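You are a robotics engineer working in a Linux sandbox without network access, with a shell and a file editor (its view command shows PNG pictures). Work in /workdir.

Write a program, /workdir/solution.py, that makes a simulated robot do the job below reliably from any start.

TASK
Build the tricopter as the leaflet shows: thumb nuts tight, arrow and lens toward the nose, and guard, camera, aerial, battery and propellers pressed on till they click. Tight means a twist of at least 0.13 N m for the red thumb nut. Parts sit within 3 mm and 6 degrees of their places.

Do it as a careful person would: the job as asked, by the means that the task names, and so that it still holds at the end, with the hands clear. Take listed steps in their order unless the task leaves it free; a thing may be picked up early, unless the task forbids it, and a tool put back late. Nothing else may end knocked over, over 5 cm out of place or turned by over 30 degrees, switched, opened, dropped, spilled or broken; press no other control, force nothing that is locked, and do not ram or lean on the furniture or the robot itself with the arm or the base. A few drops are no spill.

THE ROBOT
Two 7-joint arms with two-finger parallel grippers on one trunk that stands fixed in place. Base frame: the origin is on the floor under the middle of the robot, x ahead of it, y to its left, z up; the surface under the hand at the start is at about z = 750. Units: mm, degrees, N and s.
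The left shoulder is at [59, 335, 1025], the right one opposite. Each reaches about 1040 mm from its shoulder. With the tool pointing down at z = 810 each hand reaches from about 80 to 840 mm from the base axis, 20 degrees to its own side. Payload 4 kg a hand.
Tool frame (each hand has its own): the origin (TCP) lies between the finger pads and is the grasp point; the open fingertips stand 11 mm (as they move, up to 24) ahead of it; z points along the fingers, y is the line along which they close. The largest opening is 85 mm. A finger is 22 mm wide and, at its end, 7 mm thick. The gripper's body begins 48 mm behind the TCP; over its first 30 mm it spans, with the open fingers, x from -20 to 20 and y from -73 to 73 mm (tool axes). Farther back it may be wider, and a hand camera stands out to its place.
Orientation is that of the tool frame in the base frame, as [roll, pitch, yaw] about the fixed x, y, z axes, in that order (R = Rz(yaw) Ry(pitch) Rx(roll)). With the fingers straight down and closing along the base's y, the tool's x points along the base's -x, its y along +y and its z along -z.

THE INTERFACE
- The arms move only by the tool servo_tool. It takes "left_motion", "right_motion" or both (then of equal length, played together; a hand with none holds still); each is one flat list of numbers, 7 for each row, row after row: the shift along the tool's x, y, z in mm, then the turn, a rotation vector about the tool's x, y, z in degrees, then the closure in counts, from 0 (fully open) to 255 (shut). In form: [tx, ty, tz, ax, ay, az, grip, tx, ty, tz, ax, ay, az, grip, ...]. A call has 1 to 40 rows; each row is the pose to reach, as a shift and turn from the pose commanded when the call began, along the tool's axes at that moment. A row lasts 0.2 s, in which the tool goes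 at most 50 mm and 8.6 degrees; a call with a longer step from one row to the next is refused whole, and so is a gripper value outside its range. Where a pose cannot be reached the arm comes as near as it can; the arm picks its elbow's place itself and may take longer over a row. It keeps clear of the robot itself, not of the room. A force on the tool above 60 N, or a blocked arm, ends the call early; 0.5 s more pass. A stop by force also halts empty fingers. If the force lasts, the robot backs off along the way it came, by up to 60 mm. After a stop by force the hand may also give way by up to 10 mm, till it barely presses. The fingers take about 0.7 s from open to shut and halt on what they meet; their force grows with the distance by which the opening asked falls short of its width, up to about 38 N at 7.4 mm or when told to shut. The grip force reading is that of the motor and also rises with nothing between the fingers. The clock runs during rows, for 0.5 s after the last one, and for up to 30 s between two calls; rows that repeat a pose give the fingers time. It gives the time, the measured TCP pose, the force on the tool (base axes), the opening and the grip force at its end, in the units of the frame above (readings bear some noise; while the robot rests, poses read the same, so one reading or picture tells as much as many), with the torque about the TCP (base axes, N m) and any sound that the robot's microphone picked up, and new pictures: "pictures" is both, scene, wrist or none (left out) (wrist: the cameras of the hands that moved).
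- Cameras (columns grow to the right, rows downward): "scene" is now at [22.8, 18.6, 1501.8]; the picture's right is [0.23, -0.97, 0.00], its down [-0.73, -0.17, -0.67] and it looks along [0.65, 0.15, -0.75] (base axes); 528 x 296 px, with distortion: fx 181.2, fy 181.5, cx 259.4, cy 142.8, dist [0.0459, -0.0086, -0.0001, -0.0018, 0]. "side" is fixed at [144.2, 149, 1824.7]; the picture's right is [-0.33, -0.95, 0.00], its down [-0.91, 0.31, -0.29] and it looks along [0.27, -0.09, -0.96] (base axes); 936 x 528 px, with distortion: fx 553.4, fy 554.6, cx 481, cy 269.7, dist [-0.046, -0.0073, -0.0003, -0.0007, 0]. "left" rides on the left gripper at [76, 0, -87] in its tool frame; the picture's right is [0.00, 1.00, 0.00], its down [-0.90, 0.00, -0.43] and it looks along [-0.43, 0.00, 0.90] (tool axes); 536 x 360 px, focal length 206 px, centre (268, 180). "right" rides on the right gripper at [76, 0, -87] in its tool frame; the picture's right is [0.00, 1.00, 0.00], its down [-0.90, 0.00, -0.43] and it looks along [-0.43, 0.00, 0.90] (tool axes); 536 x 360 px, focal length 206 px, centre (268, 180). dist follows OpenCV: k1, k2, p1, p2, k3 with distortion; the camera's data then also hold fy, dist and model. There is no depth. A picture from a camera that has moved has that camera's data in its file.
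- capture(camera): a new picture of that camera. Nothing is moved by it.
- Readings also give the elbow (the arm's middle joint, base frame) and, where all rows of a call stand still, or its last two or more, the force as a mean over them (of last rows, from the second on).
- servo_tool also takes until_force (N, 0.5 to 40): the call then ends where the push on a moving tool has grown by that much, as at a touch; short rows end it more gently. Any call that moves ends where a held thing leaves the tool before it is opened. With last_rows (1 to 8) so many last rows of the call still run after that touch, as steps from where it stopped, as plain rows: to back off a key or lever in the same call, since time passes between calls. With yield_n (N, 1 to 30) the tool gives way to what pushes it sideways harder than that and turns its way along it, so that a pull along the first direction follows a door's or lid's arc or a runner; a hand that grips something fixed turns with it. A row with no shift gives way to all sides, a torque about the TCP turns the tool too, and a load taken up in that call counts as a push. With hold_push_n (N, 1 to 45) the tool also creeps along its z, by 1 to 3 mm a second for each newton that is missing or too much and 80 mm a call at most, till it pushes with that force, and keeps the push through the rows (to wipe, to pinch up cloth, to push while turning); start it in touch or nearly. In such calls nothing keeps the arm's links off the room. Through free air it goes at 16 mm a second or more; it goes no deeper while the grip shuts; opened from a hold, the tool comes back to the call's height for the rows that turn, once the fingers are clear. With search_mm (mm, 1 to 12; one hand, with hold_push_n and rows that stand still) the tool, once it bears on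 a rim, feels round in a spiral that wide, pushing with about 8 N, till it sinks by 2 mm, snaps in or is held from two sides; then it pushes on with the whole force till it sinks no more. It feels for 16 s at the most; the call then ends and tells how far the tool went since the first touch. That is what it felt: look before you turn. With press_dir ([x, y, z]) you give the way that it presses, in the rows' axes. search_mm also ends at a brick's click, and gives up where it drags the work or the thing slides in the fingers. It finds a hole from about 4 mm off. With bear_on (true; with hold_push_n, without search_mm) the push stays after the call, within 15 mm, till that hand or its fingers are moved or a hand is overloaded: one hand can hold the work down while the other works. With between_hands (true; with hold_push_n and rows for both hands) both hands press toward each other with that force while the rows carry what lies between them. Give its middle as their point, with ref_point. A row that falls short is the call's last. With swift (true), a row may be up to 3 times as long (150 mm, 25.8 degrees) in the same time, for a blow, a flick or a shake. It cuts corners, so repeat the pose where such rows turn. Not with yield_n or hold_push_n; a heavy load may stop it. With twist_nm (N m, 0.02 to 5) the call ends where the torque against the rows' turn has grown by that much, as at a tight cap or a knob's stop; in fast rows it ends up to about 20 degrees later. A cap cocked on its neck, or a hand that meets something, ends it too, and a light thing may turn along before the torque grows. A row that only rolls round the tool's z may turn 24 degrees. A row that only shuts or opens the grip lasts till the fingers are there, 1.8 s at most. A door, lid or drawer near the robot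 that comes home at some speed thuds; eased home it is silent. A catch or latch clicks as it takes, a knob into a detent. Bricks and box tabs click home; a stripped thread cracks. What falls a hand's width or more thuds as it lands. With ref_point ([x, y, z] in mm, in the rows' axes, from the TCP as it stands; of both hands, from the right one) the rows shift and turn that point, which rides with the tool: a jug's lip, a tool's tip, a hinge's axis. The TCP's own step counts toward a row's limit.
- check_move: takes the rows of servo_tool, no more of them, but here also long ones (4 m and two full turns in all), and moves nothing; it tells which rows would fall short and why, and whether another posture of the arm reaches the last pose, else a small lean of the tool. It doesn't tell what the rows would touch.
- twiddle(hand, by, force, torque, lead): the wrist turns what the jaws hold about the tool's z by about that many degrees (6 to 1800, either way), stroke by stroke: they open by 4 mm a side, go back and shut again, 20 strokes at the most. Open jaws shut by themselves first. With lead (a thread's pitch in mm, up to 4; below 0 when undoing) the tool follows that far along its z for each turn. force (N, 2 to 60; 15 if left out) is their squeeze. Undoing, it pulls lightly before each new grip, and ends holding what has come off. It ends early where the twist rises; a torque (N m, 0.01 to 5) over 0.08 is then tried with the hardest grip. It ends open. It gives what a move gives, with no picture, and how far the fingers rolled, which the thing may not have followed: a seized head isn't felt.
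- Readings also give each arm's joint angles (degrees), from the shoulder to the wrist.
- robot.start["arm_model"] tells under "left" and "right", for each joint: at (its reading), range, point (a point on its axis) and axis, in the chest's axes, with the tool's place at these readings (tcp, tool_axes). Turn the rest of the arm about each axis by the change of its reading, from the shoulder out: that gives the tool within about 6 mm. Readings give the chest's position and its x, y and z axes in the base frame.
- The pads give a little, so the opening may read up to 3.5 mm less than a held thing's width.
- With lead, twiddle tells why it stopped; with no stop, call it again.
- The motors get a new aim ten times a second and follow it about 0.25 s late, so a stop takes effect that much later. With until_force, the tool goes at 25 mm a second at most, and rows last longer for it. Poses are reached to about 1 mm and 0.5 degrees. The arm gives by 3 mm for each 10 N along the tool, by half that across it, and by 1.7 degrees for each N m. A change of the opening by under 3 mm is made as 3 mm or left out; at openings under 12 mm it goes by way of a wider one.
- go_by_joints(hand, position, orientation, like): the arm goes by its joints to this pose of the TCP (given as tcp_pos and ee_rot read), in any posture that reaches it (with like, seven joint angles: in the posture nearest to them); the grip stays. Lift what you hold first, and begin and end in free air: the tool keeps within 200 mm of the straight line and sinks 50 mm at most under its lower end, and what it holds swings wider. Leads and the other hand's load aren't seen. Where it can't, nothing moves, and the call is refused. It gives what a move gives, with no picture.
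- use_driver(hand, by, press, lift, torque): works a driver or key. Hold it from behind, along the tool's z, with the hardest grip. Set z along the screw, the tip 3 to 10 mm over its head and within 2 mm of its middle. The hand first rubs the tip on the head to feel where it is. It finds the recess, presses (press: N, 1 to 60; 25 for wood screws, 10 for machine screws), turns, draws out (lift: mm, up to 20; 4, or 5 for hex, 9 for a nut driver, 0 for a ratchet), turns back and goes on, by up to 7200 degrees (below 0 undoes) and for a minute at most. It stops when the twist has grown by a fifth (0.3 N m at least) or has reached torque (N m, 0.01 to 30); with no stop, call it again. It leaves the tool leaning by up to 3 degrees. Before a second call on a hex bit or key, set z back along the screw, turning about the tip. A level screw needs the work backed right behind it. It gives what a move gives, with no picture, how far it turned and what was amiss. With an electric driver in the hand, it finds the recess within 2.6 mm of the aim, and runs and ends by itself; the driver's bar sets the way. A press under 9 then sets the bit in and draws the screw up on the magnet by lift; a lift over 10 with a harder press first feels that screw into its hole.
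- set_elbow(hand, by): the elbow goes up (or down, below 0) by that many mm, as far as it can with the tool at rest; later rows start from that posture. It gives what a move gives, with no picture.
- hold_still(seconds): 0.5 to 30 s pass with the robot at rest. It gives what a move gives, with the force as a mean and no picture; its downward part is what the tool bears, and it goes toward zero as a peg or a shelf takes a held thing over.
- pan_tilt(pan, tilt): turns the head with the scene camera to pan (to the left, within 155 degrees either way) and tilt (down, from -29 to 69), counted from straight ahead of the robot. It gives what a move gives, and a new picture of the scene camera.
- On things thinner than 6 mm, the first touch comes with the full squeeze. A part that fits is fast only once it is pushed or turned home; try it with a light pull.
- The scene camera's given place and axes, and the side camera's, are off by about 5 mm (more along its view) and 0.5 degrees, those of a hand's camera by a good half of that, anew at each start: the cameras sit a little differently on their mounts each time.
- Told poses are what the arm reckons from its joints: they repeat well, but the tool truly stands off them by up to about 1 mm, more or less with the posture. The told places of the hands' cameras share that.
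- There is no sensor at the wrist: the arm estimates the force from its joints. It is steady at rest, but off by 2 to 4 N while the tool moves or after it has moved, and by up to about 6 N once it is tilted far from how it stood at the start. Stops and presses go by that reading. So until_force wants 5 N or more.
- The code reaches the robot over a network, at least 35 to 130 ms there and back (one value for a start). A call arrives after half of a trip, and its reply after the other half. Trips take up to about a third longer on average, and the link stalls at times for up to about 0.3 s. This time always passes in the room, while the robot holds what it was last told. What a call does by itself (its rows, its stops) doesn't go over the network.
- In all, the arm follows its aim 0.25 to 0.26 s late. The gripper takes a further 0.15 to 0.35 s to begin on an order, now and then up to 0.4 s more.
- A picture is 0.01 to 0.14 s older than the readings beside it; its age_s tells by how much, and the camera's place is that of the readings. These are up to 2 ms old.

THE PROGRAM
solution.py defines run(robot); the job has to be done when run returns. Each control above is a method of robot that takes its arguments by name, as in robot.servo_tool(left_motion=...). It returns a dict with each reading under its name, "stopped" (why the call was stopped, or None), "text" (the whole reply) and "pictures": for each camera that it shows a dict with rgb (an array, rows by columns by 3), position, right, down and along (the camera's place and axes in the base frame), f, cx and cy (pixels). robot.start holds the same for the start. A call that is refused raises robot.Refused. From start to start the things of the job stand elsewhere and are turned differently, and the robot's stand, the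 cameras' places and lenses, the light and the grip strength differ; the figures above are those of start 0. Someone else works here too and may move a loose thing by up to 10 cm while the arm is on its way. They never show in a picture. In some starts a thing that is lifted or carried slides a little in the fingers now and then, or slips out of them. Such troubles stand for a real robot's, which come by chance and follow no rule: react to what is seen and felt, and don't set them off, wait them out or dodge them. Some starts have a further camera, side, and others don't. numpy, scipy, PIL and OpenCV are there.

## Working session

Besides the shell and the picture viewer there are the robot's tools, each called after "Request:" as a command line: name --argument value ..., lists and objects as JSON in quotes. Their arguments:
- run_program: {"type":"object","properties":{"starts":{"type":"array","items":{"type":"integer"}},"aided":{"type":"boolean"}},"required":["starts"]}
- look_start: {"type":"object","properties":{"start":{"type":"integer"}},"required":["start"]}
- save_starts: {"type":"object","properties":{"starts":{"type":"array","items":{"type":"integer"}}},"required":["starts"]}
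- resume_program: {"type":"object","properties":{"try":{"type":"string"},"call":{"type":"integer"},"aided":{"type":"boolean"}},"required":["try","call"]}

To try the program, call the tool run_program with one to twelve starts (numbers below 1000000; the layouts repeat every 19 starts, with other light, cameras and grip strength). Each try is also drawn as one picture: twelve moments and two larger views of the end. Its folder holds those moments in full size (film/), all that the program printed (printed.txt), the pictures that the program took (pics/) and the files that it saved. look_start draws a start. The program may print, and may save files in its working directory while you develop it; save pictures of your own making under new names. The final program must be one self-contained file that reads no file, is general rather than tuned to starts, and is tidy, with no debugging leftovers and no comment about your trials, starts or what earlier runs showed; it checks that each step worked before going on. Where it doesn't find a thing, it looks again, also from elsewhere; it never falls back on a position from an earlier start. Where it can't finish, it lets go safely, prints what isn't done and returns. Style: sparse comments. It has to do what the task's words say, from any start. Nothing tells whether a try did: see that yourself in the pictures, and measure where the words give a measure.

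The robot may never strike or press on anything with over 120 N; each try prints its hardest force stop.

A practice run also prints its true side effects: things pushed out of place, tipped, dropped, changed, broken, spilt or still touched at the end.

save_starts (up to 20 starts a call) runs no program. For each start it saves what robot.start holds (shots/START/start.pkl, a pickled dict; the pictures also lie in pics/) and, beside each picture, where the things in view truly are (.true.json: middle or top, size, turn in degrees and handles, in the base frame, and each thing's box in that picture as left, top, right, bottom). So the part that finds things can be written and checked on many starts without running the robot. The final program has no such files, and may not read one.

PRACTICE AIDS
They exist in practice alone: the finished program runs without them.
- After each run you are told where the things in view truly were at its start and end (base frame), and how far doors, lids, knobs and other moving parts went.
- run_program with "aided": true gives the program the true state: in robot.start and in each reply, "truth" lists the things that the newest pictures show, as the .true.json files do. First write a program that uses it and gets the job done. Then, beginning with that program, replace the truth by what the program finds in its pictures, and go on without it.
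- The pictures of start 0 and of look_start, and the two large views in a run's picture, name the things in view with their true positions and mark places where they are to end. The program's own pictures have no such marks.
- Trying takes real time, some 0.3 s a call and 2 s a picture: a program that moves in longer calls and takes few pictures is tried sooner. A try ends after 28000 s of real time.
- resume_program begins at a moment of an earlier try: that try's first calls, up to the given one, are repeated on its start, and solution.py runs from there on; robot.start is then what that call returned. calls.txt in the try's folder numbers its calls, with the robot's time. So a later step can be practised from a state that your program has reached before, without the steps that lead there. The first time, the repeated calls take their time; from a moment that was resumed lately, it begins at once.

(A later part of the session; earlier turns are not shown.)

```bash
cd /workdir; cat src/a_geom.py src/b_shape.py; cat src/c_parts.py
```

```text
import collections
import contextlib
import functools
import itertools

import cv2
import numpy as np
from scipy.spatial import ConvexHull
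from scipy.spatial.transform import Rotation

TABLE = 750.0
X, Y, Z = np.eye(3)


# ---------------------------------------------------------------- poses

def turn(vector):
    return Rotation.from_rotvec(np.asarray(vector, float), degrees=True).as_matrix()


def turn_of(rotation):
    return Rotation.from_matrix(rotation[:3, :3]).as_rotvec(degrees=True)


def pose(position=(0, 0, 0), rotation=np.eye(3)):
    T = np.eye(4)
    T[:3, :3], T[:3, 3] = rotation, position
    return T


def flat(x, y, z, yaw=0.0):
    return pose((x, y, z), turn(Z * yaw))


def shifted(T, by):
    return pose(T[:3, 3] + by, T[:3, :3])


def inv(T):
    return pose(-T[:3, :3].T @ T[:3, 3], T[:3, :3].T)


def apply(T, points):
    return np.asarray(points, float) @ T[:3, :3].T + T[:3, 3]


def heading(vector):
    return np.degrees(np.arctan2(vector[1], vector[0]))


def yaw_of(T):
    return heading(T[:3, 0])


def lean_of(T):
    return np.degrees(np.arccos(np.clip(T[2, 2], -1, 1)))


def wrap(angle, period=360.0):
    return (angle + period / 2) % period - period / 2


def norm(v):
    return np.linalg.norm(v, axis=-1)


def unit(v):
    v = np.asarray(v, float)
    return v / np.maximum(norm(v), 1e-9)[..., None]


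def ramp(value, low, high):
    return np.clip((value - low) / (high - low), 0, 1)


def rectangle(x0, x1, y0, y1):
    return np.array([(x0, y0), (x1, y0), (x1, y1), (x0, y1)], float)


def square(x, y, side):
    return rectangle(x - side / 2, x + side / 2, y - side / 2, y + side / 2)


def circle(x, y, r, n=12):
    a = np.arange(n) * 2 * np.pi / n
    return np.c_[x + r * np.cos(a), y + r * np.sin(a)]


def lifted(outline, *heights):
    return np.vstack([np.c_[outline, np.full(len(outline), z)] for z in heights])


def hull_planes(corners):
    planes = ConvexHull(corners).equations
    return planes[np.unique(planes.round(3) + 0.0, axis=0, return_index=True)[1]]


# ---------------------------------------------------------------- shapes

HUES = {'red': (358, 14), 'orange': (20, 11), 'brass': (40, 14), 'yellow': (53, 12), 'lime': (106, 22),
        'green': (143, 22), 'blue': (220, 16), 'navy': (243, 24)}
INKS = list(HUES) + ['dark', 'light', 'any', 'table']


class Shape:
    """A part as convex solids, with sample points on its edges and its coloured faces."""

    def __init__(self, pitch=1.5):
        self.pitch, self.solids, self.rims, self.faces = pitch, [], [], []

    def count(self, length):
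        return max(2, int(round(length / self.pitch)))

    def rim(self, points, along, face1, face2, out, ink, radius=0.0, crease=False):
        columns = [np.broadcast_to(c, points.shape) for c in (points, along, face1, face2, out)]
        self.rims.append(np.c_[np.hstack(columns), np.tile([INKS.index(ink), radius, crease], (len(points), 1))])

    def line(self, a, b, face1, face2, out, ink, radius=0.0, crease=False, inset=0.6):
        a, b = np.asarray(a, float), np.asarray(b, float)
        along, n = unit(b - a), self.count(norm(b - a))
        inset = min(inset, norm(b - a) / 4)
        points = np.linspace(a + along * inset, b - along * inset, 2 * n + 1)[1::2]
        self.rim(points, along, face1, face2, out, ink, radius, crease)

    def face(self, outline, z, ink, holes=()):
        low, high = outline.min(0), outline.max(0)
        step = max(1.5, np.sqrt(np.prod(high - low) / 40))
        axes = [np.linspace(a, b, 2 * self.count((b - a) * self.pitch / step) + 1)[1::2] for a, b in zip(low, high)]
        depth = lambda poly, p: cv2.pointPolygonTest(np.float32(poly), p, True)
        points = [p for p in itertools.product(*axes)
                  if depth(outline, p) > 0.7 and all(depth(h, p) < -0.7 for h in holes)]
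        if points:
            self.skin(lifted(np.array(points), z), Z, ink)

    def skin(self, points, normal, ink):
        self.faces.append(np.c_[points, np.broadcast_to(normal, points.shape), np.full(len(points), INKS.index(ink))])

    def sleeve(self, r, heights, ink):
        points = lifted(circle(0, 0, r), *heights)
        self.skin(points, unit(points * [1, 1, 0]), ink)

    def wall(self, a, b, z0, z1, ink, crease=False):
        n = unit(np.cross(np.r_[b, 0] - np.r_[a, 0], Z))
        self.line([*a, z1], [*b, z1], Z, n, n + Z, ink, crease=crease)
        self.line([*a, z0], [*b, z0], -Z, n, n - Z, ink)
        return n

    def prism(self, outline, z0, z1, ink=None, crease=False, solid=True):
        if solid:
            self.solids.append(lifted(outline, z0, z1))
        if ink:
            normals = [self.wall(a, b, z0, z1, ink, crease) for a, b in zip(outline, np.roll(outline, -1, 0))]
            for p, n1, n2 in zip(outline, normals, np.roll(normals, 1, 0)):
                if z1 - z0 > 4:
                    self.line([*p, z0], [*p, z1], n1, n2, n1 + n2, ink)

    def mark(self, outline, z, ink):
        for a, b in zip(outline, np.roll(outline, -1, 0)):
            self.line([*a, z], [*b, z], Z, Z, unit(np.cross(np.r_[b - a, 0], Z)), ink)

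    def ring(self, x, y, r, z, ink, facing=0, crease=False):
        points = lifted(circle(x, y, r, max(10, self.count(2 * np.pi * r))), z)
        radial = unit(points - [x, y, z])
        faces = (Z * facing, radial) if facing else (Z, Z)
        self.rim(points, np.cross(Z, radial), *faces, radial + Z * facing, ink, crease=crease)

    def rod(self, x, y, r, z0, z1, ink=None, ends=(-1, 1), crease=False):
        self.solids.append(lifted(circle(x, y, r), z0, z1))
        if ink:
            for end in ends:
                self.ring(x, y, r, z1 if end > 0 else z0, ink, end, crease and end > 0)
            for side in (-r, r):
                self.line([x, y, z0], [x, y, z1], 0 * Z, 0 * Z, 0 * Z, ink, side)

    def add(self, other, T):
        R = T[:3, :3]
        self.solids += [apply(T, s) for s in other.solids]
        for e in other.rims:
            self.rims.append(np.c_[apply(T, e[:, :3]), (e[:, 3:15].reshape(-1, 4, 3) @ R.T).reshape(-1, 12), e[:, 15:]])
        self.faces += [np.c_[apply(T, s[:, :3]), s[:, 3:6] @ R.T, s[:, 6]] for s in other.faces]

    def done(self):
        self.edges = np.vstack(self.rims or [np.zeros((0, 18))])
        self.paint = np.vstack(self.faces or [np.zeros((0, 7))])
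        self.corners = np.vstack(self.solids or [self.edges[:, :3]])
        self.centre = (self.corners.min(0) + self.corners.max(0)) / 2
        self.radius = norm(self.corners - self.centre).max()
        planes = [hull_planes(s) for s in self.solids]
        self.first = np.cumsum([0] + [len(p) for p in planes])[:-1]
        self.planes = np.vstack(planes or [np.zeros((0, 4))])
        return self

    def hides(self, T, points, eye, margin):
        """Which points are hidden from the eye by this shape at T, grown by margin."""
        hidden = np.zeros(len(points), bool)
        back = inv(T)
        p, e = apply(back, points), apply(back, eye)
        ray = e - p
        share = np.clip(((self.centre - p) * ray).sum(1) / (ray * ray).sum(1), 0, 1)
        near = norm(p + ray * share[:, None] - self.centre) < self.radius + max(margin, 0)
        if near.any() and len(self.planes):
            height = p[near] @ self.planes[:, :3].T + self.planes[:, 3] - margin
            slope = ray[near] @ self.planes[:, :3].T
            t = -height / np.where(abs(slope) < 1e-9, 1e-9, slope)
            enter = np.maximum.reduceat(np.where(slope <= -1e-9, t, 0.0), self.first, axis=1)
            leave = np.minimum.reduceat(np.where(slope > -1e-9, t, 1.0), self.first, axis=1)
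            hidden[near] = (np.maximum(enter, 0) < np.minimum(leave, 1)).any(1)
        return hidden

    def distance(self, T, points):
        """A lower bound of each point's distance from the shape at T."""
        height = apply(inv(T), points) @ self.planes[:, :3].T + self.planes[:, 3]
        return np.maximum.reduceat(height, self.first, axis=1).min(1)


# ---------------------------------------------------------------- the gripper

MOUNT = pose((76.29, 0, -87.14), np.array([[0, -0.90267, -0.43036], [1, 0, 0], [0, -0.43036, 0.90267]]))


def finger_reach(opening):
    """How far the fingertips stand ahead of the TCP."""
    return np.sqrt(57.5 ** 2 - (opening / 2 - 5.7) ** 2) - 33.2


def gripper(opening):
    return gripper_at(round(opening * 2) / 2)


@functools.cache
def gripper_at(opening):
    s, half, tip = Shape(), opening / 2, finger_reach(opening)
    knuckle, swing = np.array([half + 7.7, tip - 44.5]), np.radians(45 * (1 - opening / 85))
    elbow = np.array([30.6 + 31.8 * np.cos(swing - 0.13), -83 + 31.8 * np.sin(swing - 0.13)])
    heel = knuckle + [18, -6.5]
    back = ((half + 5, tip - 1), (half + 9, tip - 2), (half + 14, tip - 10), (half + 15, tip - 40),
            (half + 5, tip - 40))

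    def joint(centre, r, width):
        return [(x, *p) for p in circle(*centre, r, 8) for x in (-width, width)]

    pieces = [lifted(rectangle(-11, 11, half, half + 7.5), tip - 38, tip),
              [(x, *p) for x in (-7.5, 7.5) for p in back],
              joint(knuckle, 6.5, 19.5) + joint((13.2, -77), 7.5, 19.5),
              joint(knuckle, 6.5, 14) + joint(heel, 6.5, 14),
              joint(heel, 6.5, 14) + joint(elbow, 10, 14)]
    s.solids = [np.array(piece, float) * [1, side, 1] for piece in pieces for side in (-1, 1)]
    s.solids.append(np.r_[lifted(rectangle(-31, 31, -20, 20), -63), lifted(circle(0, 0, 39), -80, -150)])
    return s.done()


def jaw_outline():
    """Edges of the open fingers as the hand's camera sees them, in the tool's frame."""
    s, facing = Shape(0.7), unit([1, 0, -1])
    for a, b, out in (((-11, 42.78, -23), (-11, 42.78, 5), -X - Y),
                      ((-6, 42.6, 10.55), (6, 42.6, 10.55), Z - Y),
                      ((10, 43.5, 8.69), (10, 48, 8.69), X + Z),
                      ((7.5, 55.69, -22.5), (7.5, 55.6, -9.3), Y),
                      ((19.5, 20.68, -59.8), (19.5, 29.92, -49), Z - Y),
                      ((13.5, 70.51, -56.8), (13.5, 72.34, -42), Y),
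                      ((14.23, 8.49, -51), (14.23, 12.99, -51), X + Z),
                      ((14.23, 7.49, -51), (11.29, 1.5, -51), X + Z)):
        for mirror in (X + Y + Z, X - Y + Z):
            s.line(a * mirror, b * mirror, facing, facing, out * mirror, 'dark', inset=0)
    return s.done()


# ---------------------------------------------------------------- the parts (z up from their feet, x to the nose)

ARM_HEADINGS = (90, -90, 180)
STUD, MOTOR = 37.0, 105.2
PINS = ((42, 16), (42, -16), (74, 16), (74, -16))
POST, SOCKET = (-36, -32), (107.7, 0)


def frame_shape():
    s = Shape(2.0)
    s.prism(np.array([(-50, -50), (22, -50), (44, -30), (44, 30), (22, 50), (-50, 50)], float), 0, 3)
    s.prism(rectangle(39, 124, -30, 30), 0, 3)
    for side in (1, -1):
        border = (np.array([(-22, -50), (22, -50), (44, -30), (98, -30)]) * [1, side])[::side]
        for a, b in zip(border, border[1:]):
            s.wall(a, b, 0, 3, 'dark')
        for x0, x1, y0, y1 in ((-64, -24, 51, 64.5), (-64, -51, 22, 51), (100, 137.5, 30.5, 44),
                               (124.5, 137.5, 16, 31)):
            s.prism(rectangle(x0, x1, *sorted((side * y0, side * y1))), 0, 5.5)
        s.face(rectangle(45, 95, *sorted((side * 36, side * 52))), 0, 'light')
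    s.wall((-50, 20), (-50, -20), 0, 3, 'dark')
    s.wall((124, -14), (124, 14), 0, 3, 'dark')
    for x, y in PINS:
        s.rod(x, y, 1.8, 3, 25, 'any', ends=())
    for angle in ARM_HEADINGS:
        x, y, _ = turn(Z * angle) @ X
        s.rod(STUD * x, STUD * y, 2.5, 3, 19.5, 'any', ends=())
        s.rod(17 * x, 17 * y, 2.3, 3, 10)
    s.rod(*POST, 3, 3, 10.5, 'brass', ends=(1,))
    s.prism(rectangle(SOCKET[0] - 12.3, SOCKET[0] + 12.3, -13, 13), 3, 9.5, 'navy')
    s.face(rectangle(-45, 20, -45, 45), 3, 'dark')
    s.face(rectangle(45, 92, -26, 26), 3, 'dark')
    s.skin(np.array([(SOCKET[0] + x, y, 9.5) for x, y in circle(0, 0, 11, 4)]), Z, 'navy')
    return s.done()


def arm_shape():
    s = Shape()
    s.prism(rectangle(10.8, 53, -8, 8), 3, 11.1)
    s.prism(rectangle(52, MOTOR, -8, 8), 0, 11.1)
    for a, b, z in (((10.8, 8), (10.8, -8), 3), ((10.8, -8), (53, -8), 3), ((53, 8), (10.8, 8), 3),
                    ((53, -8), (90, -8), 0), ((90, 8), (53, 8), 0)):
        s.wall(a, b, z, 11.1, 'navy')
    s.rod(MOTOR, 0, 14.5, 0, 11.1, 'navy')
    s.rod(MOTOR, 0, 10, 11, 15)
    s.rod(MOTOR, 0, 11.5, 15, 26, 'dark', ends=(1,))
    s.rod(MOTOR, 0, 10.7, 26, 27.8, 'dark', ends=(1,))
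    s.ring(MOTOR, 0, 4.6, 28.3, 'light')
    s.rod(MOTOR, 0, 1.8, 27.8, 37)
    holes = [square(x, 0, 5.5) for x in (17, STUD)]
    for hole in holes:
        s.mark(hole, 11.1, 'dark')
    s.prism(rectangle(59, 80.3, -5.75, 5.75), 11, 14.4, 'red')
    s.face(rectangle(11, 58, -7, 7), 11.1, 'navy', holes)
    s.face(rectangle(60, 79, -5, 5), 14.4, 'red')
    s.skin(lifted(circle(MOTOR, 0, 8), 27.8), Z, 'dark')
    return s.done()


def plate_shape():
    s = Shape()
    s.prism(rectangle(-24.2, 30.1, -17.6, 17.6), 0, 12, 'any', crease=True)
    s.mark(rectangle(-21, 26.9, -14.4, 14.4), 12, 'any')
    for angle in ARM_HEADINGS:
        tab, root = Shape(), 24.2 if angle == 180 else 17.6
        outline = rectangle(root, 46.3, -9, 9)
        tab.prism(outline, 0, 3.9)
        for a, b in zip(outline, outline[1:]):
            tab.wall(a, b, 0, 3.9, 'any', crease=True)
        tab.mark(square(STUD, 0, 5.6), 3.9, 'dark')
        tab.face(rectangle(root, 33, -8, 8), 3.9, 'any')
        s.add(tab, flat(0, 0, 0, angle))
    return s.done()


def washer_shape(ink, radius, z0, z1, bore):
    s = Shape(1.1)
    s.rod(0, 0, radius, z0, z1, ink, crease=True)
    s.ring(0, 0, bore, z1, 'dark')
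    s.skin(lifted(circle(0, 0, (radius + bore) / 2), z1), Z, ink)
    s.sleeve(radius, np.linspace(z0, z1, 4)[1:3], ink)
    return s


def nut_shape():
    s = washer_shape('red', 11.25, 4, 15, 2.6)
    s.rod(0, 0, 7, 0, 4)
    return s.done()


def sleeve_shape():
    return washer_shape('yellow', 6, 0, 11.8, 2).done()


def board_shape():
    s = Shape()
    s.prism(square(0, 0, 42), 0, 1.9, 'green')
    holes = [square(x, y, 4.3) for x in (-16, 16) for y in (-16, 16)]
    arrow = np.array([(-1, -2.25), (7.9, -2.25), (7.9, -6.9), (18.3, 0), (7.9, 6.9), (7.9, 2.25), (-1, 2.25)])
    chip = square(-10, 0, 10)
    for hole in holes:
        s.mark(hole, 1.9, 'dark')
    for y in (15.5, -21):
        s.prism(rectangle(-7.9, 7.9, y, y + 5.5), 1.9, 8, 'light')
    s.mark(chip, 2.7, 'dark')
    s.mark(arrow, 1.9, 'light')
    s.face(rectangle(-20, 20, -14, 14), 1.9, 'green', [arrow, chip])
    s.face(arrow, 1.9, 'light')
    s.skin(lifted(circle(-10, 0, 3, 6), 2.7), Z, 'dark')
    return s.done()


def guard_shape():
    s = Shape()
    s.prism(square(0, 0, 45.1), 10.5, 18, 'orange', crease=True)
    s.solids.append(np.r_[lifted(square(0, 0, 45.1), 18), lifted(square(0, 0, 14), 20)])
    for x, y in square(0, 0, 32):
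        s.rod(x, y, 4.8, 0, 10.5, 'orange', ends=(-1,))
    s.face(square(0, 0, 42), 20, 'orange')
    return s.done()


def battery_shape():
    s = Shape()
    corner = np.array([(23.85, 12), (22.15, 13.7)])
    s.prism(np.r_[corner, corner[::-1] * [-1, 1], -corner, corner[::-1] * [1, -1]], 0, 19, 'any', crease=True)
    for end in (1, -1):
        s.wall((-12 * end, -13.7 * end), (12 * end, -13.7 * end), 0, 19, 'blue')
        s.line((12 * end, -13.7, 19), (12 * end, 13.7, 19), Z, Z, X * end, 'blue')
        for side in (1, -1):
            s.line((12 * end, 13.7 * side, 0), (12 * end, 13.7 * side, 19), Y * side, Y * side, X * end, 'blue')
        s.skin(np.array([(18 * end, y, 19) for y in range(-9, 10, 3)]), Z, 'any')
        s.skin(np.array([(x, 13.7 * end, z) for x in (-8, 0, 8) for z in (6, 13)]), Y * end, 'blue')
        s.skin(np.array([(x, y * end, 19) for x, y in ((10, 11), (7, 11), (4, 11), (10.5, 8))]), Z, 'blue')
    return s.done()


def camera_shape():
    s, barrel = Shape(1.5), Shape(0.8)
    s.prism(rectangle(-8.6, 8.6, -9.1, 9.1), 0, 20.3, 'any', crease=True)
    s.face(square(0, 0, 12), 20.3, 'any')
    for normal in (-X, Y, -Y):
        s.skin(np.array([9 * normal + a * np.cross(normal, Z) + z * Z for a in (-4, 4) for z in (7, 14)]), normal, 'dark')
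    barrel.rod(0, 0, 6.15, 8.6, 18.6, 'any', ends=(1,))
    barrel.sleeve(6.15, (11, 13.5, 16), 'dark')
    s.add(barrel, pose((0, 0, 13.1), turn(Y * 90)))
    return s.done()


def aerial_shape():
    s = Shape(1.2)
    s.rod(0, 0, 6.55, 0, 8.6, 'brass')
    s.rod(0, 0, 6.6, 8.6, 34.7, 'light', ends=(1,))
    s.rod(0, 0, 3.9, 34.7, 37, 'light', ends=(1,))
    s.sleeve(6.55, (2, 4.3, 6.6), 'brass')
    s.sleeve(6.6, (14, 22, 30), 'light')
    return s.done()


def propeller_shape():
    s, blade = Shape(), Shape()
    s.rod(0, 0, 6.4, 0, 12.5, 'lime')
    s.rod(0, 0, 4, 12.5, 14)
    angles = np.radians(np.arange(-150, 151, 15.0))
    x, y = 23.8 + np.where(np.cos(angles) > 0, 21.4, 20.4) * np.cos(angles), 6.5 * np.sin(angles)
    border, normal = np.c_[x, y, 6.75 + 0.35 * y], unit([0, -0.35, 1])
    for a, b in zip(border, border[1:]):
        blade.line(a, b, normal, normal, unit(np.cross(b - a, normal)), 'lime', inset=0)
    blade.solids.append(np.r_[border - 0.4 * Z, border + 0.1 * Z])
    blade.skin(np.array([(x, y, 6.85 + 0.35 * y) for x in range(14, 39, 6) for y in (-2, 2)]), normal, 'lime')
    for angle in (0, 180):
        s.add(blade, flat(0, 0, 0, angle))
    s.skin(lifted(circle(0, 0, 2.5, 4), 14), Z, 'lime')
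    return s.done()


def leaflet_shape():
    s, card = Shape(6.0), Shape(6.0)
    card.mark(rectangle(0, 300, -211, 211), 0, 'any')
    card.solids = [lifted(rectangle(up, up + 20, -213, 213), -4, 0) for up in range(0, 300, 20)]
    s.add(card, pose((0, 0, 2), turn(Y * -62)))
    return s.done()


def block_shape():
    s = Shape()
    s.prism(square(0, 0, 28), 0, 10, 'any', crease=True)
    s.face(square(0, 0, 26), 10, 'brass')
    return s.done()


UPRIGHT, ON_END, ON_SIDE, OVER = np.eye(3), turn(Y * 90), turn(X * 90), turn(Y * 180)

# A way to grip a part: the width, the face (x0, x1, z0, z1) and the best x on it, in a frame whose y is the squeeze.
Hold = collections.namedtuple('Hold', 'width face aim frame', defaults=(0, np.eye(4)))


class Kind:
    """A sort of part. spot: the ink, place and size of the patch that it is found by; period: the turn after
    which it looks the same (0 if round); rests: the ways it lies, each with the height that it lies at."""

    def __init__(self, name, shape, count, spot, period, holds=(), rests=((UPRIGHT, 0),)):
        self.name, self.shape, self.count, self.period, self.holds = name, shape, count, period, holds
        self.ink, self.anchor, self.blur = INKS.index(spot[0]), np.array(spot[1], float), spot[2]
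        self.turns = np.array([flat(0, 0, 0, yaw) for yaw in range(0, 360, period or 15)])
        self.rests = []
        for rotation, height in rests:
            x, y, _ = rotation @ self.anchor
            self.rests.append(pose((-x, -y, height - (shape.corners @ rotation[2]).min()), rotation))
        self.table_rests = [rest for rest, (_, height) in zip(self.rests, rests) if not height]


FRAME = Kind('frame', frame_shape(), 1, ('navy', (*SOCKET, 9), 9), 360)
ARM = Kind('motor arm', arm_shape(), 3, ('red', (69.6, 0, 14), 5), 360, [Hold(16, (42, 88, 0, 11), 63)])
PLATE = Kind('clamp plate', plate_shape(), 1, ('any', (0, 0, 6), 14), 360,
             [Hold(35.2, (-24, 30, 4, 12)), Hold(54.3, (-17, 17, 4, 12), 0, flat(2.95, 0, 0, 90))])
NUT = Kind('thumb nut', nut_shape(), 3, ('red', (0, 0, 12), 6), 0, [Hold(22.5, (0, 0, 4, 15))])
SLEEVE = Kind('sleeve', sleeve_shape(), 4, ('yellow', (0, 0, 8), 3.5), 0, [Hold(12, (0, 0, 0, 12))])
BOARD = Kind('board', board_shape(), 1, ('green', (0, 0, 2), 11), 360, [Hold(42, (-8, 8, 0, 8))],
             ((UPRIGHT, 10), (UPRIGHT, 0)))
GUARD = Kind('guard', guard_shape(), 1, ('orange', (0, 0, 17), 12), 90, [Hold(45.1, (-22, 22, 10.5, 18))])
AERIAL = Kind('aerial', aerial_shape(), 1, ('brass', (0, 0, 4.3), 3), 0, [Hold(13.2, (0, 0, 10, 34))],
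              ((ON_END, 0), (UPRIGHT, 0)))
CAMERA = Kind('camera', camera_shape(), 1, ('dark', (2, 0, 13), 6), 360, [Hold(18.2, (-8, 8, 0, 20))])
BATTERY = Kind('battery', battery_shape(), 1, ('blue', (0, 0, 15), 8), 180, [Hold(27.4, (-22, 22, 0, 19))])
PROPELLER = Kind('propeller', propeller_shape(), 3, ('lime', (0, 0, 8), 14), 180, [Hold(12.8, (0, 0, 0, 12.5))])
KINDS = (ARM, GUARD, BOARD, PROPELLER, BATTERY, NUT, SLEEVE, AERIAL, PLATE, CAMERA)
BLOCK = Kind('block under the board', block_shape(), 1, ('brass', (0, 0, 10), 9), 360,
             [Hold(28, (-14, 14, 0, 10), 0, flat(0, 0, 0, yaw)) for yaw in (0, 90)])
LEAFLET = leaflet_shape()

# A part's place on the frame; entry: how far above it the part first meets its pins; click: whether it is pressed on.
Seat = collections.namedtuple('Seat', 'name kind T entry click', defaults=(False,))
SIDES = dict(zip(('left', 'right', 'tail'), ARM_HEADINGS))
STEPS = ([Seat(f'{side} motor arm', ARM, flat(0, 0, 0, yaw), 18) for side, yaw in SIDES.items()],
         [Seat('clamp plate', PLATE, flat(0, 0, 11.5), 10)],
         [Seat(f'{side} thumb nut', NUT, flat(0, 0, 15.6, yaw) @ flat(STUD, 0, 0), 5) for side, yaw in SIDES.items()],
         [Seat(f'sleeve {k}', SLEEVE, flat(x, y, 3.5), 23) for k, (x, y) in enumerate(PINS, 1)],
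         [Seat('board', BOARD, flat(58, 0, 15.6), 11)],
         [Seat('guard', GUARD, flat(58, 0, 17.5), 9, True)],
         [Seat('aerial', AERIAL, flat(*POST, 3.5), 8, True)],
         [Seat('camera', CAMERA, flat(*SOCKET, 3.5), 6.5, True)],
         [Seat('battery', BATTERY, flat(2.95, 0, 15.4), 9, True)],
         [Seat(f'{side} propeller', PROPELLER, flat(0, 0, 28, yaw) @ flat(MOTOR, 0, 0), 9, True)
          for side, yaw in SIDES.items()])
```

```bash
cd /workdir; cat src/d_vision.py src/e_search.py
```

```text
# ---------------------------------------------------------------- seeing

def likeness(rgb, ink):
    """How well colours (1 is the table's grey) match an ink, from 0 to 1."""
    name = INKS[ink]
    top, low = rgb.max(-1), rgb.min(-1)
    if name in HUES:
        r, g, b = np.moveaxis(rgb, -1, 0)
        hue = np.degrees(np.arctan2(np.sqrt(3) * (g - b), 2 * r - g - b))
        centre, width = HUES[name]
        return ramp(abs(wrap(hue - centre)), 1.7 * width, 0.8 * width) * ramp((top - low) / (top + 0.08), 0.1, 0.28)
    if name == 'dark':
        return ramp(top, 0.85, 0.55)
    pale = ramp((top - low) / (top + 0.08), 0.35, 0.2)
    return pale * {'light': ramp(low, 0.7, 1.2), 'table': ramp(low, 0.25, 0.5), 'any': 1}[name]


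class View:
    """A picture, its camera's pose, and the things known to stand in the way of sight."""

    def __init__(self, rgb, camera, lens, blockers=(), table=TABLE):
        self.camera, self.lens, self.blockers, self.table = camera, lens, list(blockers), table
        self.rgb = np.float32(rgb)
        lower = self.rgb[:self.rgb.shape[0] * 2 // 3:3, ::3].reshape(-1, 3)
        pale = lower[(np.ptp(lower, axis=1) < 0.25 * lower.max(1)) & (lower.min(1) > 50) & (lower.max(1) < 245)]
        if len(pale) > 200:
            self.rgb /= np.float32(np.median(pale / pale.mean(1)[:, None], axis=0) * np.median(pale.mean(1)))
        else:
            self.rgb /= 128
        self.size = np.array(rgb.shape[1::-1])
        self.cache = {}

    @property
    def eye(self):
        return self.camera[:3, 3]

    def project(self, points):
        p = (points - self.eye) @ self.camera[:3, :3]
        return p[..., :2] / np.maximum(p[..., 2:], 1.0) * self.lens[0] + self.lens[1:]

    def on_level(self, pixels, z):
        pixels = np.asarray(pixels, float)
        ray = np.concatenate([(pixels - self.lens[1:]) / self.lens[0], np.ones_like(pixels[..., :1])], -1)
        ray = ray @ self.camera[:3, :3].T
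        return self.eye + ray * (z - self.eye[2]) / np.minimum(ray[..., 2:], -1e-3)

    def sample(self, pixels):
        return cv2.remap(self.rgb, np.float32(pixels), None, cv2.INTER_CUBIC, borderMode=cv2.BORDER_REPLICATE)

    def sees(self, points, others=(), border=3):
        pixels = self.project(points)
        seen = ((pixels > border) & (pixels < self.size - 1 - border)).all(1)
        for shape, T, margin in self.blockers + list(others):
            if seen.any():
                seen[seen] = ~shape.hides(T, points[seen], self.eye, margin)
        return seen

    def mask(self, others=()):
        """1 where nothing known is in the way."""
        mask = np.ones(self.rgb.shape[:2], np.uint8)
        for shape, T, _ in self.blockers + list(others):
            for solid in shape.solids:
                pixels = np.clip(self.project(apply(T, solid)), -4000, 4000)
                cv2.fillConvexPoly(mask, cv2.convexHull(np.int32(np.rint(pixels))), 0)
        return cv2.erode(mask, np.ones((5, 5)))

    def ink_map(self, ink):
        if ink not in self.cache:
            self.cache[ink] = np.float32(likeness(cv2.GaussianBlur(self.rgb, (0, 0), 0.6), ink))
        return self.cache[ink]

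    def edge_maps(self):
        if 'edges' not in self.cache:
            smooth = np.sqrt(np.maximum(cv2.GaussianBlur(self.rgb, (0, 0), 0.7), 0) + 0.05)
            gx, gy = (cv2.Sobel(smooth, cv2.CV_32F, *d, scale=1 / 8) for d in ((1, 0), (0, 1)))
            maps = []
            for a in np.arange(8) * np.pi / 8:
                across, along = (norm(gx * np.cos(b) + gy * np.sin(b)) for b in (a, a + np.pi / 2))
                strength = np.float32(ramp(across - along, 0.008, 0.05))
                maps.append(cv2.GaussianBlur(cv2.dilate(strength, np.ones((2, 2))), (2 * 2 + 1,) * 2, 0.9))
            self.cache['edges'] = np.array(maps)
        return self.cache['edges']


def outline_in(view, shape, T, others=(), most=1000):
    """The shape's edge points that the view shows: points, pixels, outward normals and inks."""
    e, R = shape.edges, T[:3, :3]
    points = apply(T, e[:, :3])
    along, face1, face2, out = (e[:, k:k + 3] @ R.T for k in (3, 6, 9, 12))
    sight = unit(view.eye - points)
    side = unit(np.cross(along, sight)) * e[:, 16:17]
    points, out = points + side, out + side
    front1, front2 = (face1 * sight).sum(1) > 0, (face2 * sight).sum(1) > 0
    marked = (face1 == face2).all(1)
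    crease = front1 & front2 & ~marked
    keep = np.where(e[:, 16] != 0, abs((along * sight).sum(1)) < 0.97,
                    (front1 != front2) | (marked & ((face1 * sight).sum(1) > 0.3)) | (crease & (e[:, 17] > 0)))
    keep[keep] = np.arange(keep.sum()) % (1 + keep.sum() // most) == 0
    keep[keep] = view.sees(points[keep], [*others, (shape, T, -0.25)])
    points, along, out = points[keep], along[keep], out[keep]
    pixels = view.project(points)
    normal = unit(view.project(points + 0.1 * along) - pixels)[:, ::-1] * [1, -1]
    normal *= np.where(((view.project(points + 0.1 * out) - pixels) * normal).sum(1) < 0, -1, 1)[:, None]
    inks = np.where(crease[keep], INKS.index('any'), e[keep, 15]).astype(int)
    return points, pixels, normal, inks


def find_edges(view, pixels, normal, inks, reach):
    """For each point, the offset along its normal to the best fitting edge in the picture, and that edge's merit."""
    steps = np.arange(-np.ceil(reach) - 2, np.ceil(reach) + 2.1, 0.5)
    line = pixels[:, None] + normal[:, None] * steps[:, None]
    aside = (normal[:, ::-1] * [0.6, -0.6])[:, None]
    profile = np.maximum((view.sample(line - aside) + view.sample(line + aside)) / 2, 0)
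    slope = norm(profile[:, 2:] - profile[:, :-2])
    before, here, after = slope[:, 1:-3], slope[:, 2:-2], slope[:, 3:-1]
    inner, outer = profile[:, :-6], profile[:, 6:]
    level = (inner.mean(-1) + outer.mean(-1)) / 2 + 0.15
    merit = ramp(here / level, 0.05, 0.3) * (0.7 + 0.3 * ramp(here / level, 0.3, 1.2))
    for ink in np.unique(inks):
        rows = inks == ink
        if INKS[ink] in HUES:
            glare = 0.5 * ramp(inner[rows].min(-1), 1.2, 1.5) * (inner[rows].mean(-1) > outer[rows].mean(-1))
            merit[rows] *= ((0.1 + 0.9 * np.maximum(likeness(inner[rows], ink), glare))
                            * (1 - 0.7 * likeness(outer[rows], ink)))
        elif INKS[ink] != 'any':
            rise = (outer[rows].mean(-1) - inner[rows].mean(-1)) / level[rows]
            merit[rows] *= ramp(rise if INKS[ink] == 'dark' else -rise, 0.0, 0.25)
    merit *= (here >= before) & (here > after)
    offset = steps[3:-3] + 0.25 * np.clip((before - after) / np.minimum(before - 2 * here + after, -1e-6), -1, 1)
    best = (merit * np.exp(-0.5 * (offset / reach) ** 2)).argmax(1)
    rows = np.arange(len(pixels))
    return offset[rows, best], merit[rows, best]


def paint_in(view, shape, T, others=()):
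    points = apply(T, shape.paint[:, :3])
    keep = ((shape.paint[:, 3:6] @ T[:3, :3].T) * unit(view.eye - points)).sum(1) > 0.2
    keep[keep] = view.sees(points[keep], [*others, (shape, T, -0.25)])
    return points[keep], shape.paint[keep, 6].astype(int)


class Fit:
    def __init__(self, T, edges=0.0, colour=0.0, count=0, spread=None):
        self.T, self.edges, self.colour, self.count = T, edges, colour, count
        self.spread = np.full(6, 99.0) if spread is None else spread
        self.score = edges * (0.4 + 0.6 * colour) * min(1.0, count / 20)


def edge_terms(view, shape, T, others, reach):
    """The shape's edge points in the view, the pixels each moves by per mm, its offset from an edge, and the merit."""
    points, pixels, normal, inks = outline_in(view, shape, T, others)
    if not len(points):
        return points, points, np.zeros(0), np.zeros(0)
    gain = np.stack([((view.project(points + 0.01 * a) - pixels) * normal).sum(1) / 0.01 for a in (X, Y, Z)], 1)
    return points, gain, *find_edges(view, pixels, normal, inks, reach)


def levers(points, gain, pivot):
    return np.c_[gain, np.radians(np.cross(points - pivot, gain))]


def drift_of(T, prior):
    return np.r_[T[:3, 3] - prior[:3, 3], turn_of(T[:3, :3] @ prior[:3, :3].T)]


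def nudged(T, step):
    return pose(T[:3, 3] + step[:3], turn(step[3:]) @ T[:3, :3])


def toward(T, fit):
    """T moved toward a fit, by as much as that is to be trusted."""
    return nudged(T, drift_of(fit.T, T) * 0.85 * ramp(fit.edges * min(1.0, fit.count / 40), 0.3, 0.8))


def robust_step(terms, slack, drift, reach):
    """The step that best closes the offsets, its spread, and the share of the points that then lie on an edge."""
    J, offset, merit = map(np.concatenate, zip(*terms))
    stiffness, step = np.diag(1 / np.asarray(slack, float) ** 2), np.zeros(len(slack))
    for width in (reach, reach / 2, reach / 3, reach / 3):
        weight = merit / (1 + ((offset - J @ step) / width) ** 2) ** 2
        firmness = J.T @ (J * weight[:, None]) + stiffness
        step = np.linalg.solve(firmness, J.T @ (weight * offset) - stiffness @ drift)
    hits = ramp(merit, 0.05, 0.4) * ramp(abs(offset - J @ step), 1.3, 0.6)
    return step, np.sqrt(np.diag(np.linalg.inv(firmness))), hits


def refine(shape, T, views, slack, others=(), reaches=(4, 3, 2, 1.5, 1.5), prior=None):
    """Move the shape till its edges lie on the pictures' edges. slack: the play in shift (mm) and turn (degrees)."""
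    prior = T if prior is None else prior
    for reach in reaches:
        terms = [edge_terms(view, shape, T, others, reach) for view in views]
        terms = [(levers(points, gain, T[:3, 3]), offset, merit) for points, gain, offset, merit in terms]
        step, spread, hits = robust_step(terms, slack, drift_of(T, prior), reach)
        if not len(hits):
            return Fit(T)
        T = nudged(T, step)
    colours = []
    for view in views:
        points, inks = paint_in(view, shape, T, others)
        colours += [lookup(view.ink_map(ink), view.project(points[inks == ink])).mean() for ink in np.unique(inks)]
    return Fit(T, hits.mean(), np.mean(colours or [1.0]), len(hits), spread)


# ---------------------------------------------------------------- finding

LYING = (6, 6, 0.6, 0.3, 0.3, 10)


def grid(xs, ys):
    return np.stack([*np.meshgrid(xs, ys, indexing='ij'), np.zeros((len(xs), len(ys)))], -1)


def blurred(image, sigma):
    return cv2.GaussianBlur(image, (0, 0), sigma)


def lookup(image, pixels, *layer):
    u, v = np.rint(np.moveaxis(pixels, -1, 0)).astype(int)
    return image[(*layer, np.clip(v, 0, image.shape[-2] - 1), np.clip(u, 0, image.shape[-1] - 1))]


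def agreement(view, shape, T, shifts, others=()):
    """How well the picture shows the shape at T, for each of the shifts."""
    points, _, normal, _ = outline_in(view, shape, T, others, 150)
    if len(points) < 10:
        return np.zeros(len(shifts))
    layer = np.rint(np.arctan2(normal[:, 1], normal[:, 0]) * 8 / np.pi).astype(int) % 8
    edges = lookup(view.edge_maps(), view.project(points + shifts[:, None]), layer).mean(1)
    points, inks = paint_in(view, shape, T, others)
    colours = [lookup(view.ink_map(ink), view.project(points[inks == ink] + shifts[:, None])).mean(1)
               for ink in np.unique(inks)]
    return (edges + 0.1) * (0.2 + np.mean(colours or [0.5], axis=0))


def scan(view, shape, poses, span, others=(), axes=(X, Y), keep=4):
    """The few best places near the given poses, to start a fit from."""
    step = max(1.0, norm(view.eye - poses[0][:3, 3]) / view.lens[0] * 1.2)
    steps = np.arange(-np.ceil(span / step), np.ceil(span / step) + 1) * step
    shifts, found = np.array(list(itertools.product(steps, repeat=len(axes)))) @ np.array(axes), []
    for T in poses:
        scores = agreement(view, shape, T, shifts, others)
        found.append((scores.max(), shifted(T, shifts[scores.argmax()])))
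    chosen = []
    found.sort(key=lambda item: -item[0])
    for score, T in found:
        if (len(chosen) < keep and score > max(0.15, 0.7 * found[0][0])
                and all(norm(turn_of(inv(T) @ U)) > 35 or abs(T[2, 3] - U[2, 3]) > 5 for U in chosen)):
            chosen.append(T)
    return chosen


def calibrate(views):
    """The camera's true place on the hand, from views (in the tool's frame) of the open fingers."""
    outline, steps = jaw_outline(), np.arange(-12, 12.1, 1.0)
    shifts = np.array(list(itertools.product(steps, steps[6:-6], steps)))
    scores = sum(agreement(view, outline, np.eye(4), shifts) for view in views)
    fits = []
    for _ in range(4):
        start = shifts[scores.argmax()]
        scores[norm(shifts - start) < 3] = 0
        fits.append(refine(outline, pose(start), views, (5, 5, 5, 0.4, 0.4, 0.4), reaches=(7, 5, 3, 2, 1.5, 1.5),
                           prior=np.eye(4)))
    return max(fits, key=lambda fit: fit.score)


def calibrate_finely(shots, mount, frame):
    """The camera's place on the hand and the frame's on the table, from shots that show the frame and the fingers."""
    outline, level = jaw_outline(), flat(*frame[:2, 3], TABLE, yaw_of(frame))
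    views = [View(rgb, tool @ mount, lens, [(gripper(85), tool, 2.0)]) for rgb, lens, tool in shots]
    bare = [View(rgb, mount, lens) for rgb, lens, _ in shots]
    for reach in (5, 4, 3, 2, 1.5, 1.5):
        terms = []
        for view, plain, (_, _, tool) in zip(views, bare, shots):
            view.camera, plain.camera = tool @ mount, mount
            points, gain, offset, merit = edge_terms(view, FRAME.shape, frame, (), reach)
            own = -levers(apply(inv(tool), points), gain @ tool[:3, :3], mount[:3, 3])
            terms.append((np.c_[own, levers(points, gain, frame[:3, 3])], offset, merit))
            points, gain, offset, merit = edge_terms(plain, outline, np.eye(4), (), reach)
            own = -levers(points, gain, mount[:3, 3])
            terms.append((np.c_[own, 0 * own], offset, 0.15 * merit))
        step, _, hits = robust_step(terms, (5, 5, 5, 0.5, 0.5, 0.5, 5, 5, 0.15, 0.1, 0.1, 3),
                                    np.r_[drift_of(mount, MOUNT), drift_of(frame, level)], reach)
        mount, frame = nudged(mount, step[:6]), nudged(frame, step[6:])
    LOG('fine', drift_of(mount, MOUNT), 'frame', drift_of(frame, np.eye(4)))  #DEV
    for view in views:  #DEV
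        LOG('  ', round(refine(FRAME.shape, frame, [view], (.01,) * 6, reaches=(1.5,)).score, 2), drift_of(refine(FRAME.shape, frame, [view], (2, 2, 2, .1, .1, 2)).T, frame))  #DEV
    return mount, frame


def spots(view, kind, centre, radius, others):
    """Places where the kind's ink gathers, each with how clear it is."""
    steps = np.arange(-radius - 20, radius + 20, 2.0)
    points = grid(steps, steps) + [*centre[:2], view.table + kind.anchor[2]]
    pixels = np.float32(view.project(points))
    ink = view.ink_map(kind.ink)
    if INKS[kind.ink] == 'any':
        ink = ink * view.edge_maps().max(0)
    elif INKS[kind.ink] == 'dark':
        ink = -0.7 * np.log(view.rgb.max(-1) + 0.1)
    ink, free, ground = (cv2.remap(np.float32(image), pixels, None, cv2.INTER_LINEAR)
                         for image in (ink, view.mask(others), view.ink_map(INKS.index('table'))))
    near, wide = (blurred(ink * free, kind.blur * k) / (blurred(free, kind.blur * k) + 0.1) for k in (0.5, 1.5))
    response = (near - wide) * free * ramp(blurred(ground, 15), 0.1, 0.4)
    peaks = response == cv2.dilate(response, np.ones((2 * int(kind.blur) + 1,) * 2))
    peaks &= (response > 0.07) & (norm(points[..., :2] - centre[:2]) < radius)
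    return list(zip(points[peaks], response[peaks] * ramp(norm(points[peaks] - view.eye), 700, 250)))


def fits_at(view, kind, spot, others):
    """Fits of a part of this kind, lying in any way at about that spot."""
    poses, fits = [], []
    for rest in kind.rests:
        period = kind.period if rest[2, 2] ** 2 > 0.9 else 360
        step = np.clip(300 / kind.shape.radius, 3, 15)
        yaws = np.arange(-21, 22, step) if kind is FRAME else np.arange(0, period or 1, step)
        level = view.on_level(view.project(spot), view.table + apply(rest, kind.anchor)[2])
        poses += [flat(*level[:2], view.table, yaw) @ rest for yaw in yaws]
    for T in scan(view, kind.shape, poses, 3 + kind.blur, others):
        fits.append(refine(kind.shape, T, [view], LYING, others))
        fits[-1].score *= ramp(seen_share(view, kind.shape, fits[-1].T, others), 0.1, 0.8)
    return fits


def alike(kind, A, B, shift=6.0, angle=20.0):
    """Whether two poses put a part of this kind in the same place."""
    if norm(apply(A, kind.shape.centre) - apply(B, kind.shape.centre)) > shift:
        return False
    gap = inv(A) @ B
    return lean_of(gap) < angle and (not kind.period or abs(wrap(yaw_of(gap), kind.period)) < angle)


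def overlaps(shape, T, others):
    points = apply(T, shape.centre + 0.6 * (np.r_[shape.corners, [shape.centre]] - shape.centre))
    return any((other.distance(U, points) < 0).mean() > 0.15 or norm(apply(U, other.centre) - points[-1]) < 11
               for other, U, _ in others if norm(apply(U, other.centre) - points[-1]) < other.radius + shape.radius)


def find(kind, views, count, others, centre, radius):
    """The best supported places of so many parts of a kind."""
    leads = [(clear, spot, view) for view in views for spot, clear in spots(view, kind, centre, radius, others)]
    tried, fits, distinct, chosen = [], [], [], []
    for _, spot, view in sorted(leads, key=lambda lead: -lead[0]):
        if len(tried) < 4 * count + len(views) + 2 and sum(norm(spot - other) < 15 for other in tried) < 2:
            tried.append(spot)
            fits += fits_at(view, kind, spot, others)
    for fit in sorted(fits, key=lambda fit: -fit.score):
        if (len(distinct) < 2 * count + 4 and fit.score > 0.25 and not overlaps(kind.shape, fit.T, others)
                and not any(alike(kind, fit.T, other.T) for other in distinct)):
            distinct.append(fit)
    for fit in sorted((cross_check(fit, kind, views, others) for fit in distinct), key=lambda fit: -fit.score):
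        taken = [(kind.shape, other.T, 0) for other in chosen]
        if len(chosen) < count and not overlaps(kind.shape, fit.T, taken):
            chosen.append(fit)
    return chosen


def seen_share(view, shape, T, others=()):
    return view.sees(apply(T, shape.edges[::7, :3]), others).mean()


def cross_check(fit, kind, views, others):
    """The fit again, over all views that have a good sight of the place."""
    views = [view for view in views if seen_share(view, kind.shape, fit.T, others) > 0.9
             and norm(view.eye - fit.T[:3, 3]) < 420]
    if len(views) < 2:
        fit.score *= 0.85
        return fit
    joint = refine(kind.shape, fit.T, views, LYING, others)
    singles = [refine(kind.shape, joint.T, [view], (2, 2, 0.6, 0.3, 0.3, 2), others, (3, 2, 1.5)) for view in views]
    joint.score = np.mean([single.score for single in singles])
    return joint


def find_leaflet(views, frame):
    """The leaflet stands beyond the nose: first its foot line is found, then its two sides."""

    def best(bases, shifts):
        scores = [sum(agreement(view, LEAFLET, T, shifts @ T[:3, :3].T) for view in views) for T in bases]
        i, k = np.unravel_index(np.argmax(scores), np.shape(scores))
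        return bases[i] @ pose(shifts[k])

    T = best([frame @ flat(260, 0, 0, yaw) for yaw in range(-16, 17)],
             grid(np.arange(-90, 90, 2.0), np.arange(-120, 121, 40.0)).reshape(-1, 3))
    for span in (200, 40):
        T = best([T @ flat(0, 0, 0, yaw) for yaw in (-0.7, 0, 0.7)],
                 grid(np.arange(-4, 5, 2.0), np.arange(-span, span + 1, 2.0)).reshape(-1, 3))
    return refine(LEAFLET, T, views, (5, 5, 0.5, 0.1, 2, 1))
```

```bash
cd /workdir; ls runs; grep -n "press\|insert\|search\| on \|done\|seated" runs/015_start2/log.txt | cut -c1-330 | head -60
```

```text
002_start0
003_start0
004_start0
005_start0
005_start1
005_start2
005_start3
005_start4
005_start5
005_start6
005_start7
005_start8
005_start9
006_start10
006_start11
006_start12
006_start13
006_start14
006_start15
006_start16
006_start17
006_start18
007_start17
008_start17
009_start13
009_start17
009_start2
009_start7
010_start17
010_start2
010_start7
011_start7
012_start2
013_start2
014_start2
015_start2
21:[183 1042s]  insert aerial err [0.09 0.15 6.18] [-0.6 -0.9 -0.6] stopped in row 9 (left hand): the force on the tool changed  
22:[184 1045s]  search err [-0.11  0.65  1.58] [-2.  -0.4  0. ] stopped in row 8 (left hand): it sank and bears again, or is held from two sides; the comm the left tool went since the first touch: [-0.4, 0.5, -4.9]
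23:[185 1047s]  press 13.0 went [ 0.2 -0.5 -0.3] [-5.3  1.7 12.2]   False
24:[186 1051s]  press 26 went [ 0.3 -1.6 -5. ] [-7.  1. 24.]  heard: snap True
25:[186 1051s]  done aerial err [ 0.39 -1.45 -3.72] clicked True
26:[188 1055s]  seated 0.8 0.85 95 [-0.17 -0.2  -0.12 -0.11  0.25  0.03] [0.49 0.69 1.28]
47:[211 1136s]  insert camera err [ 0.33 -0.38  1.83] [-2.4 -0.9  3.9]  
48:[212 1138s]  press 13.0 went [ 0.2 -0.2 -0.2] [-6.8  0.  13.7]   False
49:[213 1142s]  press 26 went [-0.4 -0.3 -1.1] [-12.9   2.2  29.6]  heard: snap True
50:[213 1142s]  done camera err [ 0.13 -0.88  0.53] clicked True
51:[215 1146s]  seated 0.98 1.0 117 [ 0.22  0.2   0.75  0.53 -0.36  0.23] [0.57 0.42 0.89]
63:[224 1176s]  insert battery err [ 0.48 -0.1   8.02] [-1.4 -1.6  0.2] stopped in row 8 (left hand): the force on the tool changed  
64:[225 1188s]  search err [1.18 1.1  3.22] [-2.3 -2.2  0.4] stopped in row 8 (left hand): it sank and bears again, or is held from two sides; the comm the left tool went since the first touch: [0.6, 1.1, -4.7]
65:[226 1191s]  press 13.0 went [ 0.1  0.  -0.1] [-1.9 -2.4  0.1] stopped in row 10 (left hand): the force on the tool changed  False
66:[227 1194s]  press 26 went [ 0.  -0.3 -0.8] [-6.5  0.4 17.5]   False
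67:[227 1194s]  done battery err [1.28 0.8  2.32] clicked False
68:[229 1199s]  seated 0.84 1.0 170 [ 0.35  0.38  4.   -0.4   4.44  0.09] [0.64 0.42 0.69]
69:[230 1203s]  seated 0.91 1.0 164 [ 0.52  0.16  4.45 -0.9   3.49 -0.46] [0.42 0.47 0.72]
70:[231 1208s]  seated 0.85 1.0 171 [ 1.15  0.3   3.5  -0.6   1.88 -0.82] [0.52 0.41 0.75]
71:[233 1217s]  seated 0.77 0.95 162 [ 0.23 -0.27  2.73 -1.    1.5   1.26] [0.46 0.49 0.71]
72:[236 1225s]  press 19.0 went [ 0.4 -0.4 -0.6] [-3.8  0.6 14.4]   False
73:[237 1229s]  press 38 went [-0.1 -0.5 -4.6] [-13.1   4.2  36. ]  heard: snap True
82:[249 1269s]  insert left propeller err [-0.12  0.38  1.96] [-0.1 -0.1  5.9]  
83:[250 1271s]  press 13.0 went [ 0.2  0.1 -0.2] [-2.5 -2.  15.6]   False
84:[251 1275s]  press 26 went [ 0.4  0.8 -3. ] [-5.  -4.7 25.9]  heard: snap True
85:[251 1275s]  done left propeller err [ 0.48  1.28 -1.24] clicked True
86:[253 1279s]  seated 0.88 1.0 142 [-0.35  0.05  0.09 -0.39 -0.35  0.19] [0.21 0.48 1.14]
95:[260 1298s]  insert tail propeller err [0.21 0.04 1.78] [-2.  -0.2  6.9]  
96:[261 1301s]  press 13.0 went [ 0.   0.2 -0.3] [-3.1 -1.7 18.1]   False
97:[262 1305s]  press 26 went [ 0.5  0.9 -1.3] [-8.4 -8.  36.2]  heard: snap True
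98:[262 1305s]  done tail propeller err [0.71 1.14 0.18] clicked True
99:[264 1309s]  seated 0.87 1.0 139 [ 0.06 -0.13  0.18 -1.   -0.55 -0.06] [0.53 0.22 1.  ]
```

```bash
cd /workdir; grep -n -A14 "^== 6[0-3] " runs/015_start2/replies.txt | head -5; awk '/^== 22[4-7] /,/^== 228 /' runs/015_start2/replies.txt | grep -v "^right_\|^chest\|^head" | cut -c1-500 | head -70
```

```text
== 224 servo_tool {'left_motion': 12, 'pictures': 'none', 'until_force': 7} 
t: 1176.5
left_tcp_pos: [567.7, 80.1, 808.7]
left_ee_rot: [-180.0, 2.5, -0.9]
left_wrist_force: [-1.4, -1.6, 0.2]
left_wrist_torque: [0.49, -0.18, 0.22]
left_opening: 28.0
left_gripper_force: 40.3
left_joint angles: [29.7, 49.6, 7.9, 75.5, -8.3, 57.8, -18.9]
left_elbow: [341.0, 176.0, 1297.0]
left joints allow a turn about the tool's z of: [230.0, -190.0]
stopped in row 8 (left hand): the force on the tool changed by as much as was asked; the commanded pose now lies on the row's line, as far along as the tool got
== 225 servo_tool {'left_motion': 8, 'pictures': 'none', 'hold_push_n': 8, 'search_mm': 3, 'press_dir': [0.043619387365336, 1.2224379494774062e-16, 0.9990482215818577]} 
t: 1188.1
left_tcp_pos: [568.4, 81.3, 803.9]
left_ee_rot: [179.3, 4.1, -0.4]
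left_wrist_force: [-2.3, -2.2, 0.4]
left_mean force: [-1.15, -0.39, 6.67]
left_wrist_torque: [0.4, -0.27, 0.1]
left_opening: 28.0
left_gripper_force: 40.1
left_joint angles: [28.3, 50.7, 7.1, 74.2, -9.0, 59.2, -18.4]
left_elbow: [349.0, 180.2, 1291.0]
left joints allow a turn about the tool's z of: [230.0, -190.0]
the left tool went since the first touch: [0.6, 1.1, -4.7]
stopped in row 8 (left hand): it sank and bears again, or is held from two sides; the commanded pose is now the measured one
== 226 servo_tool {'left_motion': 10, 'pictures': 'none', 'until_force': 13.0} 
t: 1190.8
left_tcp_pos: [568.5, 81.3, 803.8]
left_ee_rot: [179.3, 4.2, -0.4]
left_wrist_force: [-1.9, -2.4, 0.1]
left_wrist_torque: [0.46, -0.26, 0.04]
left_opening: 28.0
left_gripper_force: 40.0
left_joint angles: [28.3, 50.8, 7.0, 73.9, -9.0, 59.5, -18.4]
left_elbow: [349.8, 179.9, 1290.2]
left joints allow a turn about the tool's z of: [230.0, -180.0]
stopped in row 10 (left hand): the force on the tool changed by as much as was asked; the commanded pose now lies on the row's line, as far along as the tool got
== 227 servo_tool {'left_motion': 15, 'pictures': 'none', 'until_force': 26} 
t: 1194.4
left_tcp_pos: [568.5, 81.0, 803.0]
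left_ee_rot: [179.3, 4.5, -0.3]
left_wrist_force: [-6.5, 0.4, 17.5]
left_wrist_torque: [0.55, 0.11, 0.09]
left_opening: 28.0
left_gripper_force: 39.8
left_joint angles: [28.1, 51.1, 6.9, 73.5, -9.1, 59.9, -18.4]
left_elbow: [352.1, 180.0, 1287.9]
left joints allow a turn about the tool's z of: [230.0, -190.0]
== 228 servo_tool {'left_motion': 1, 'pictures': 'none'} 
```

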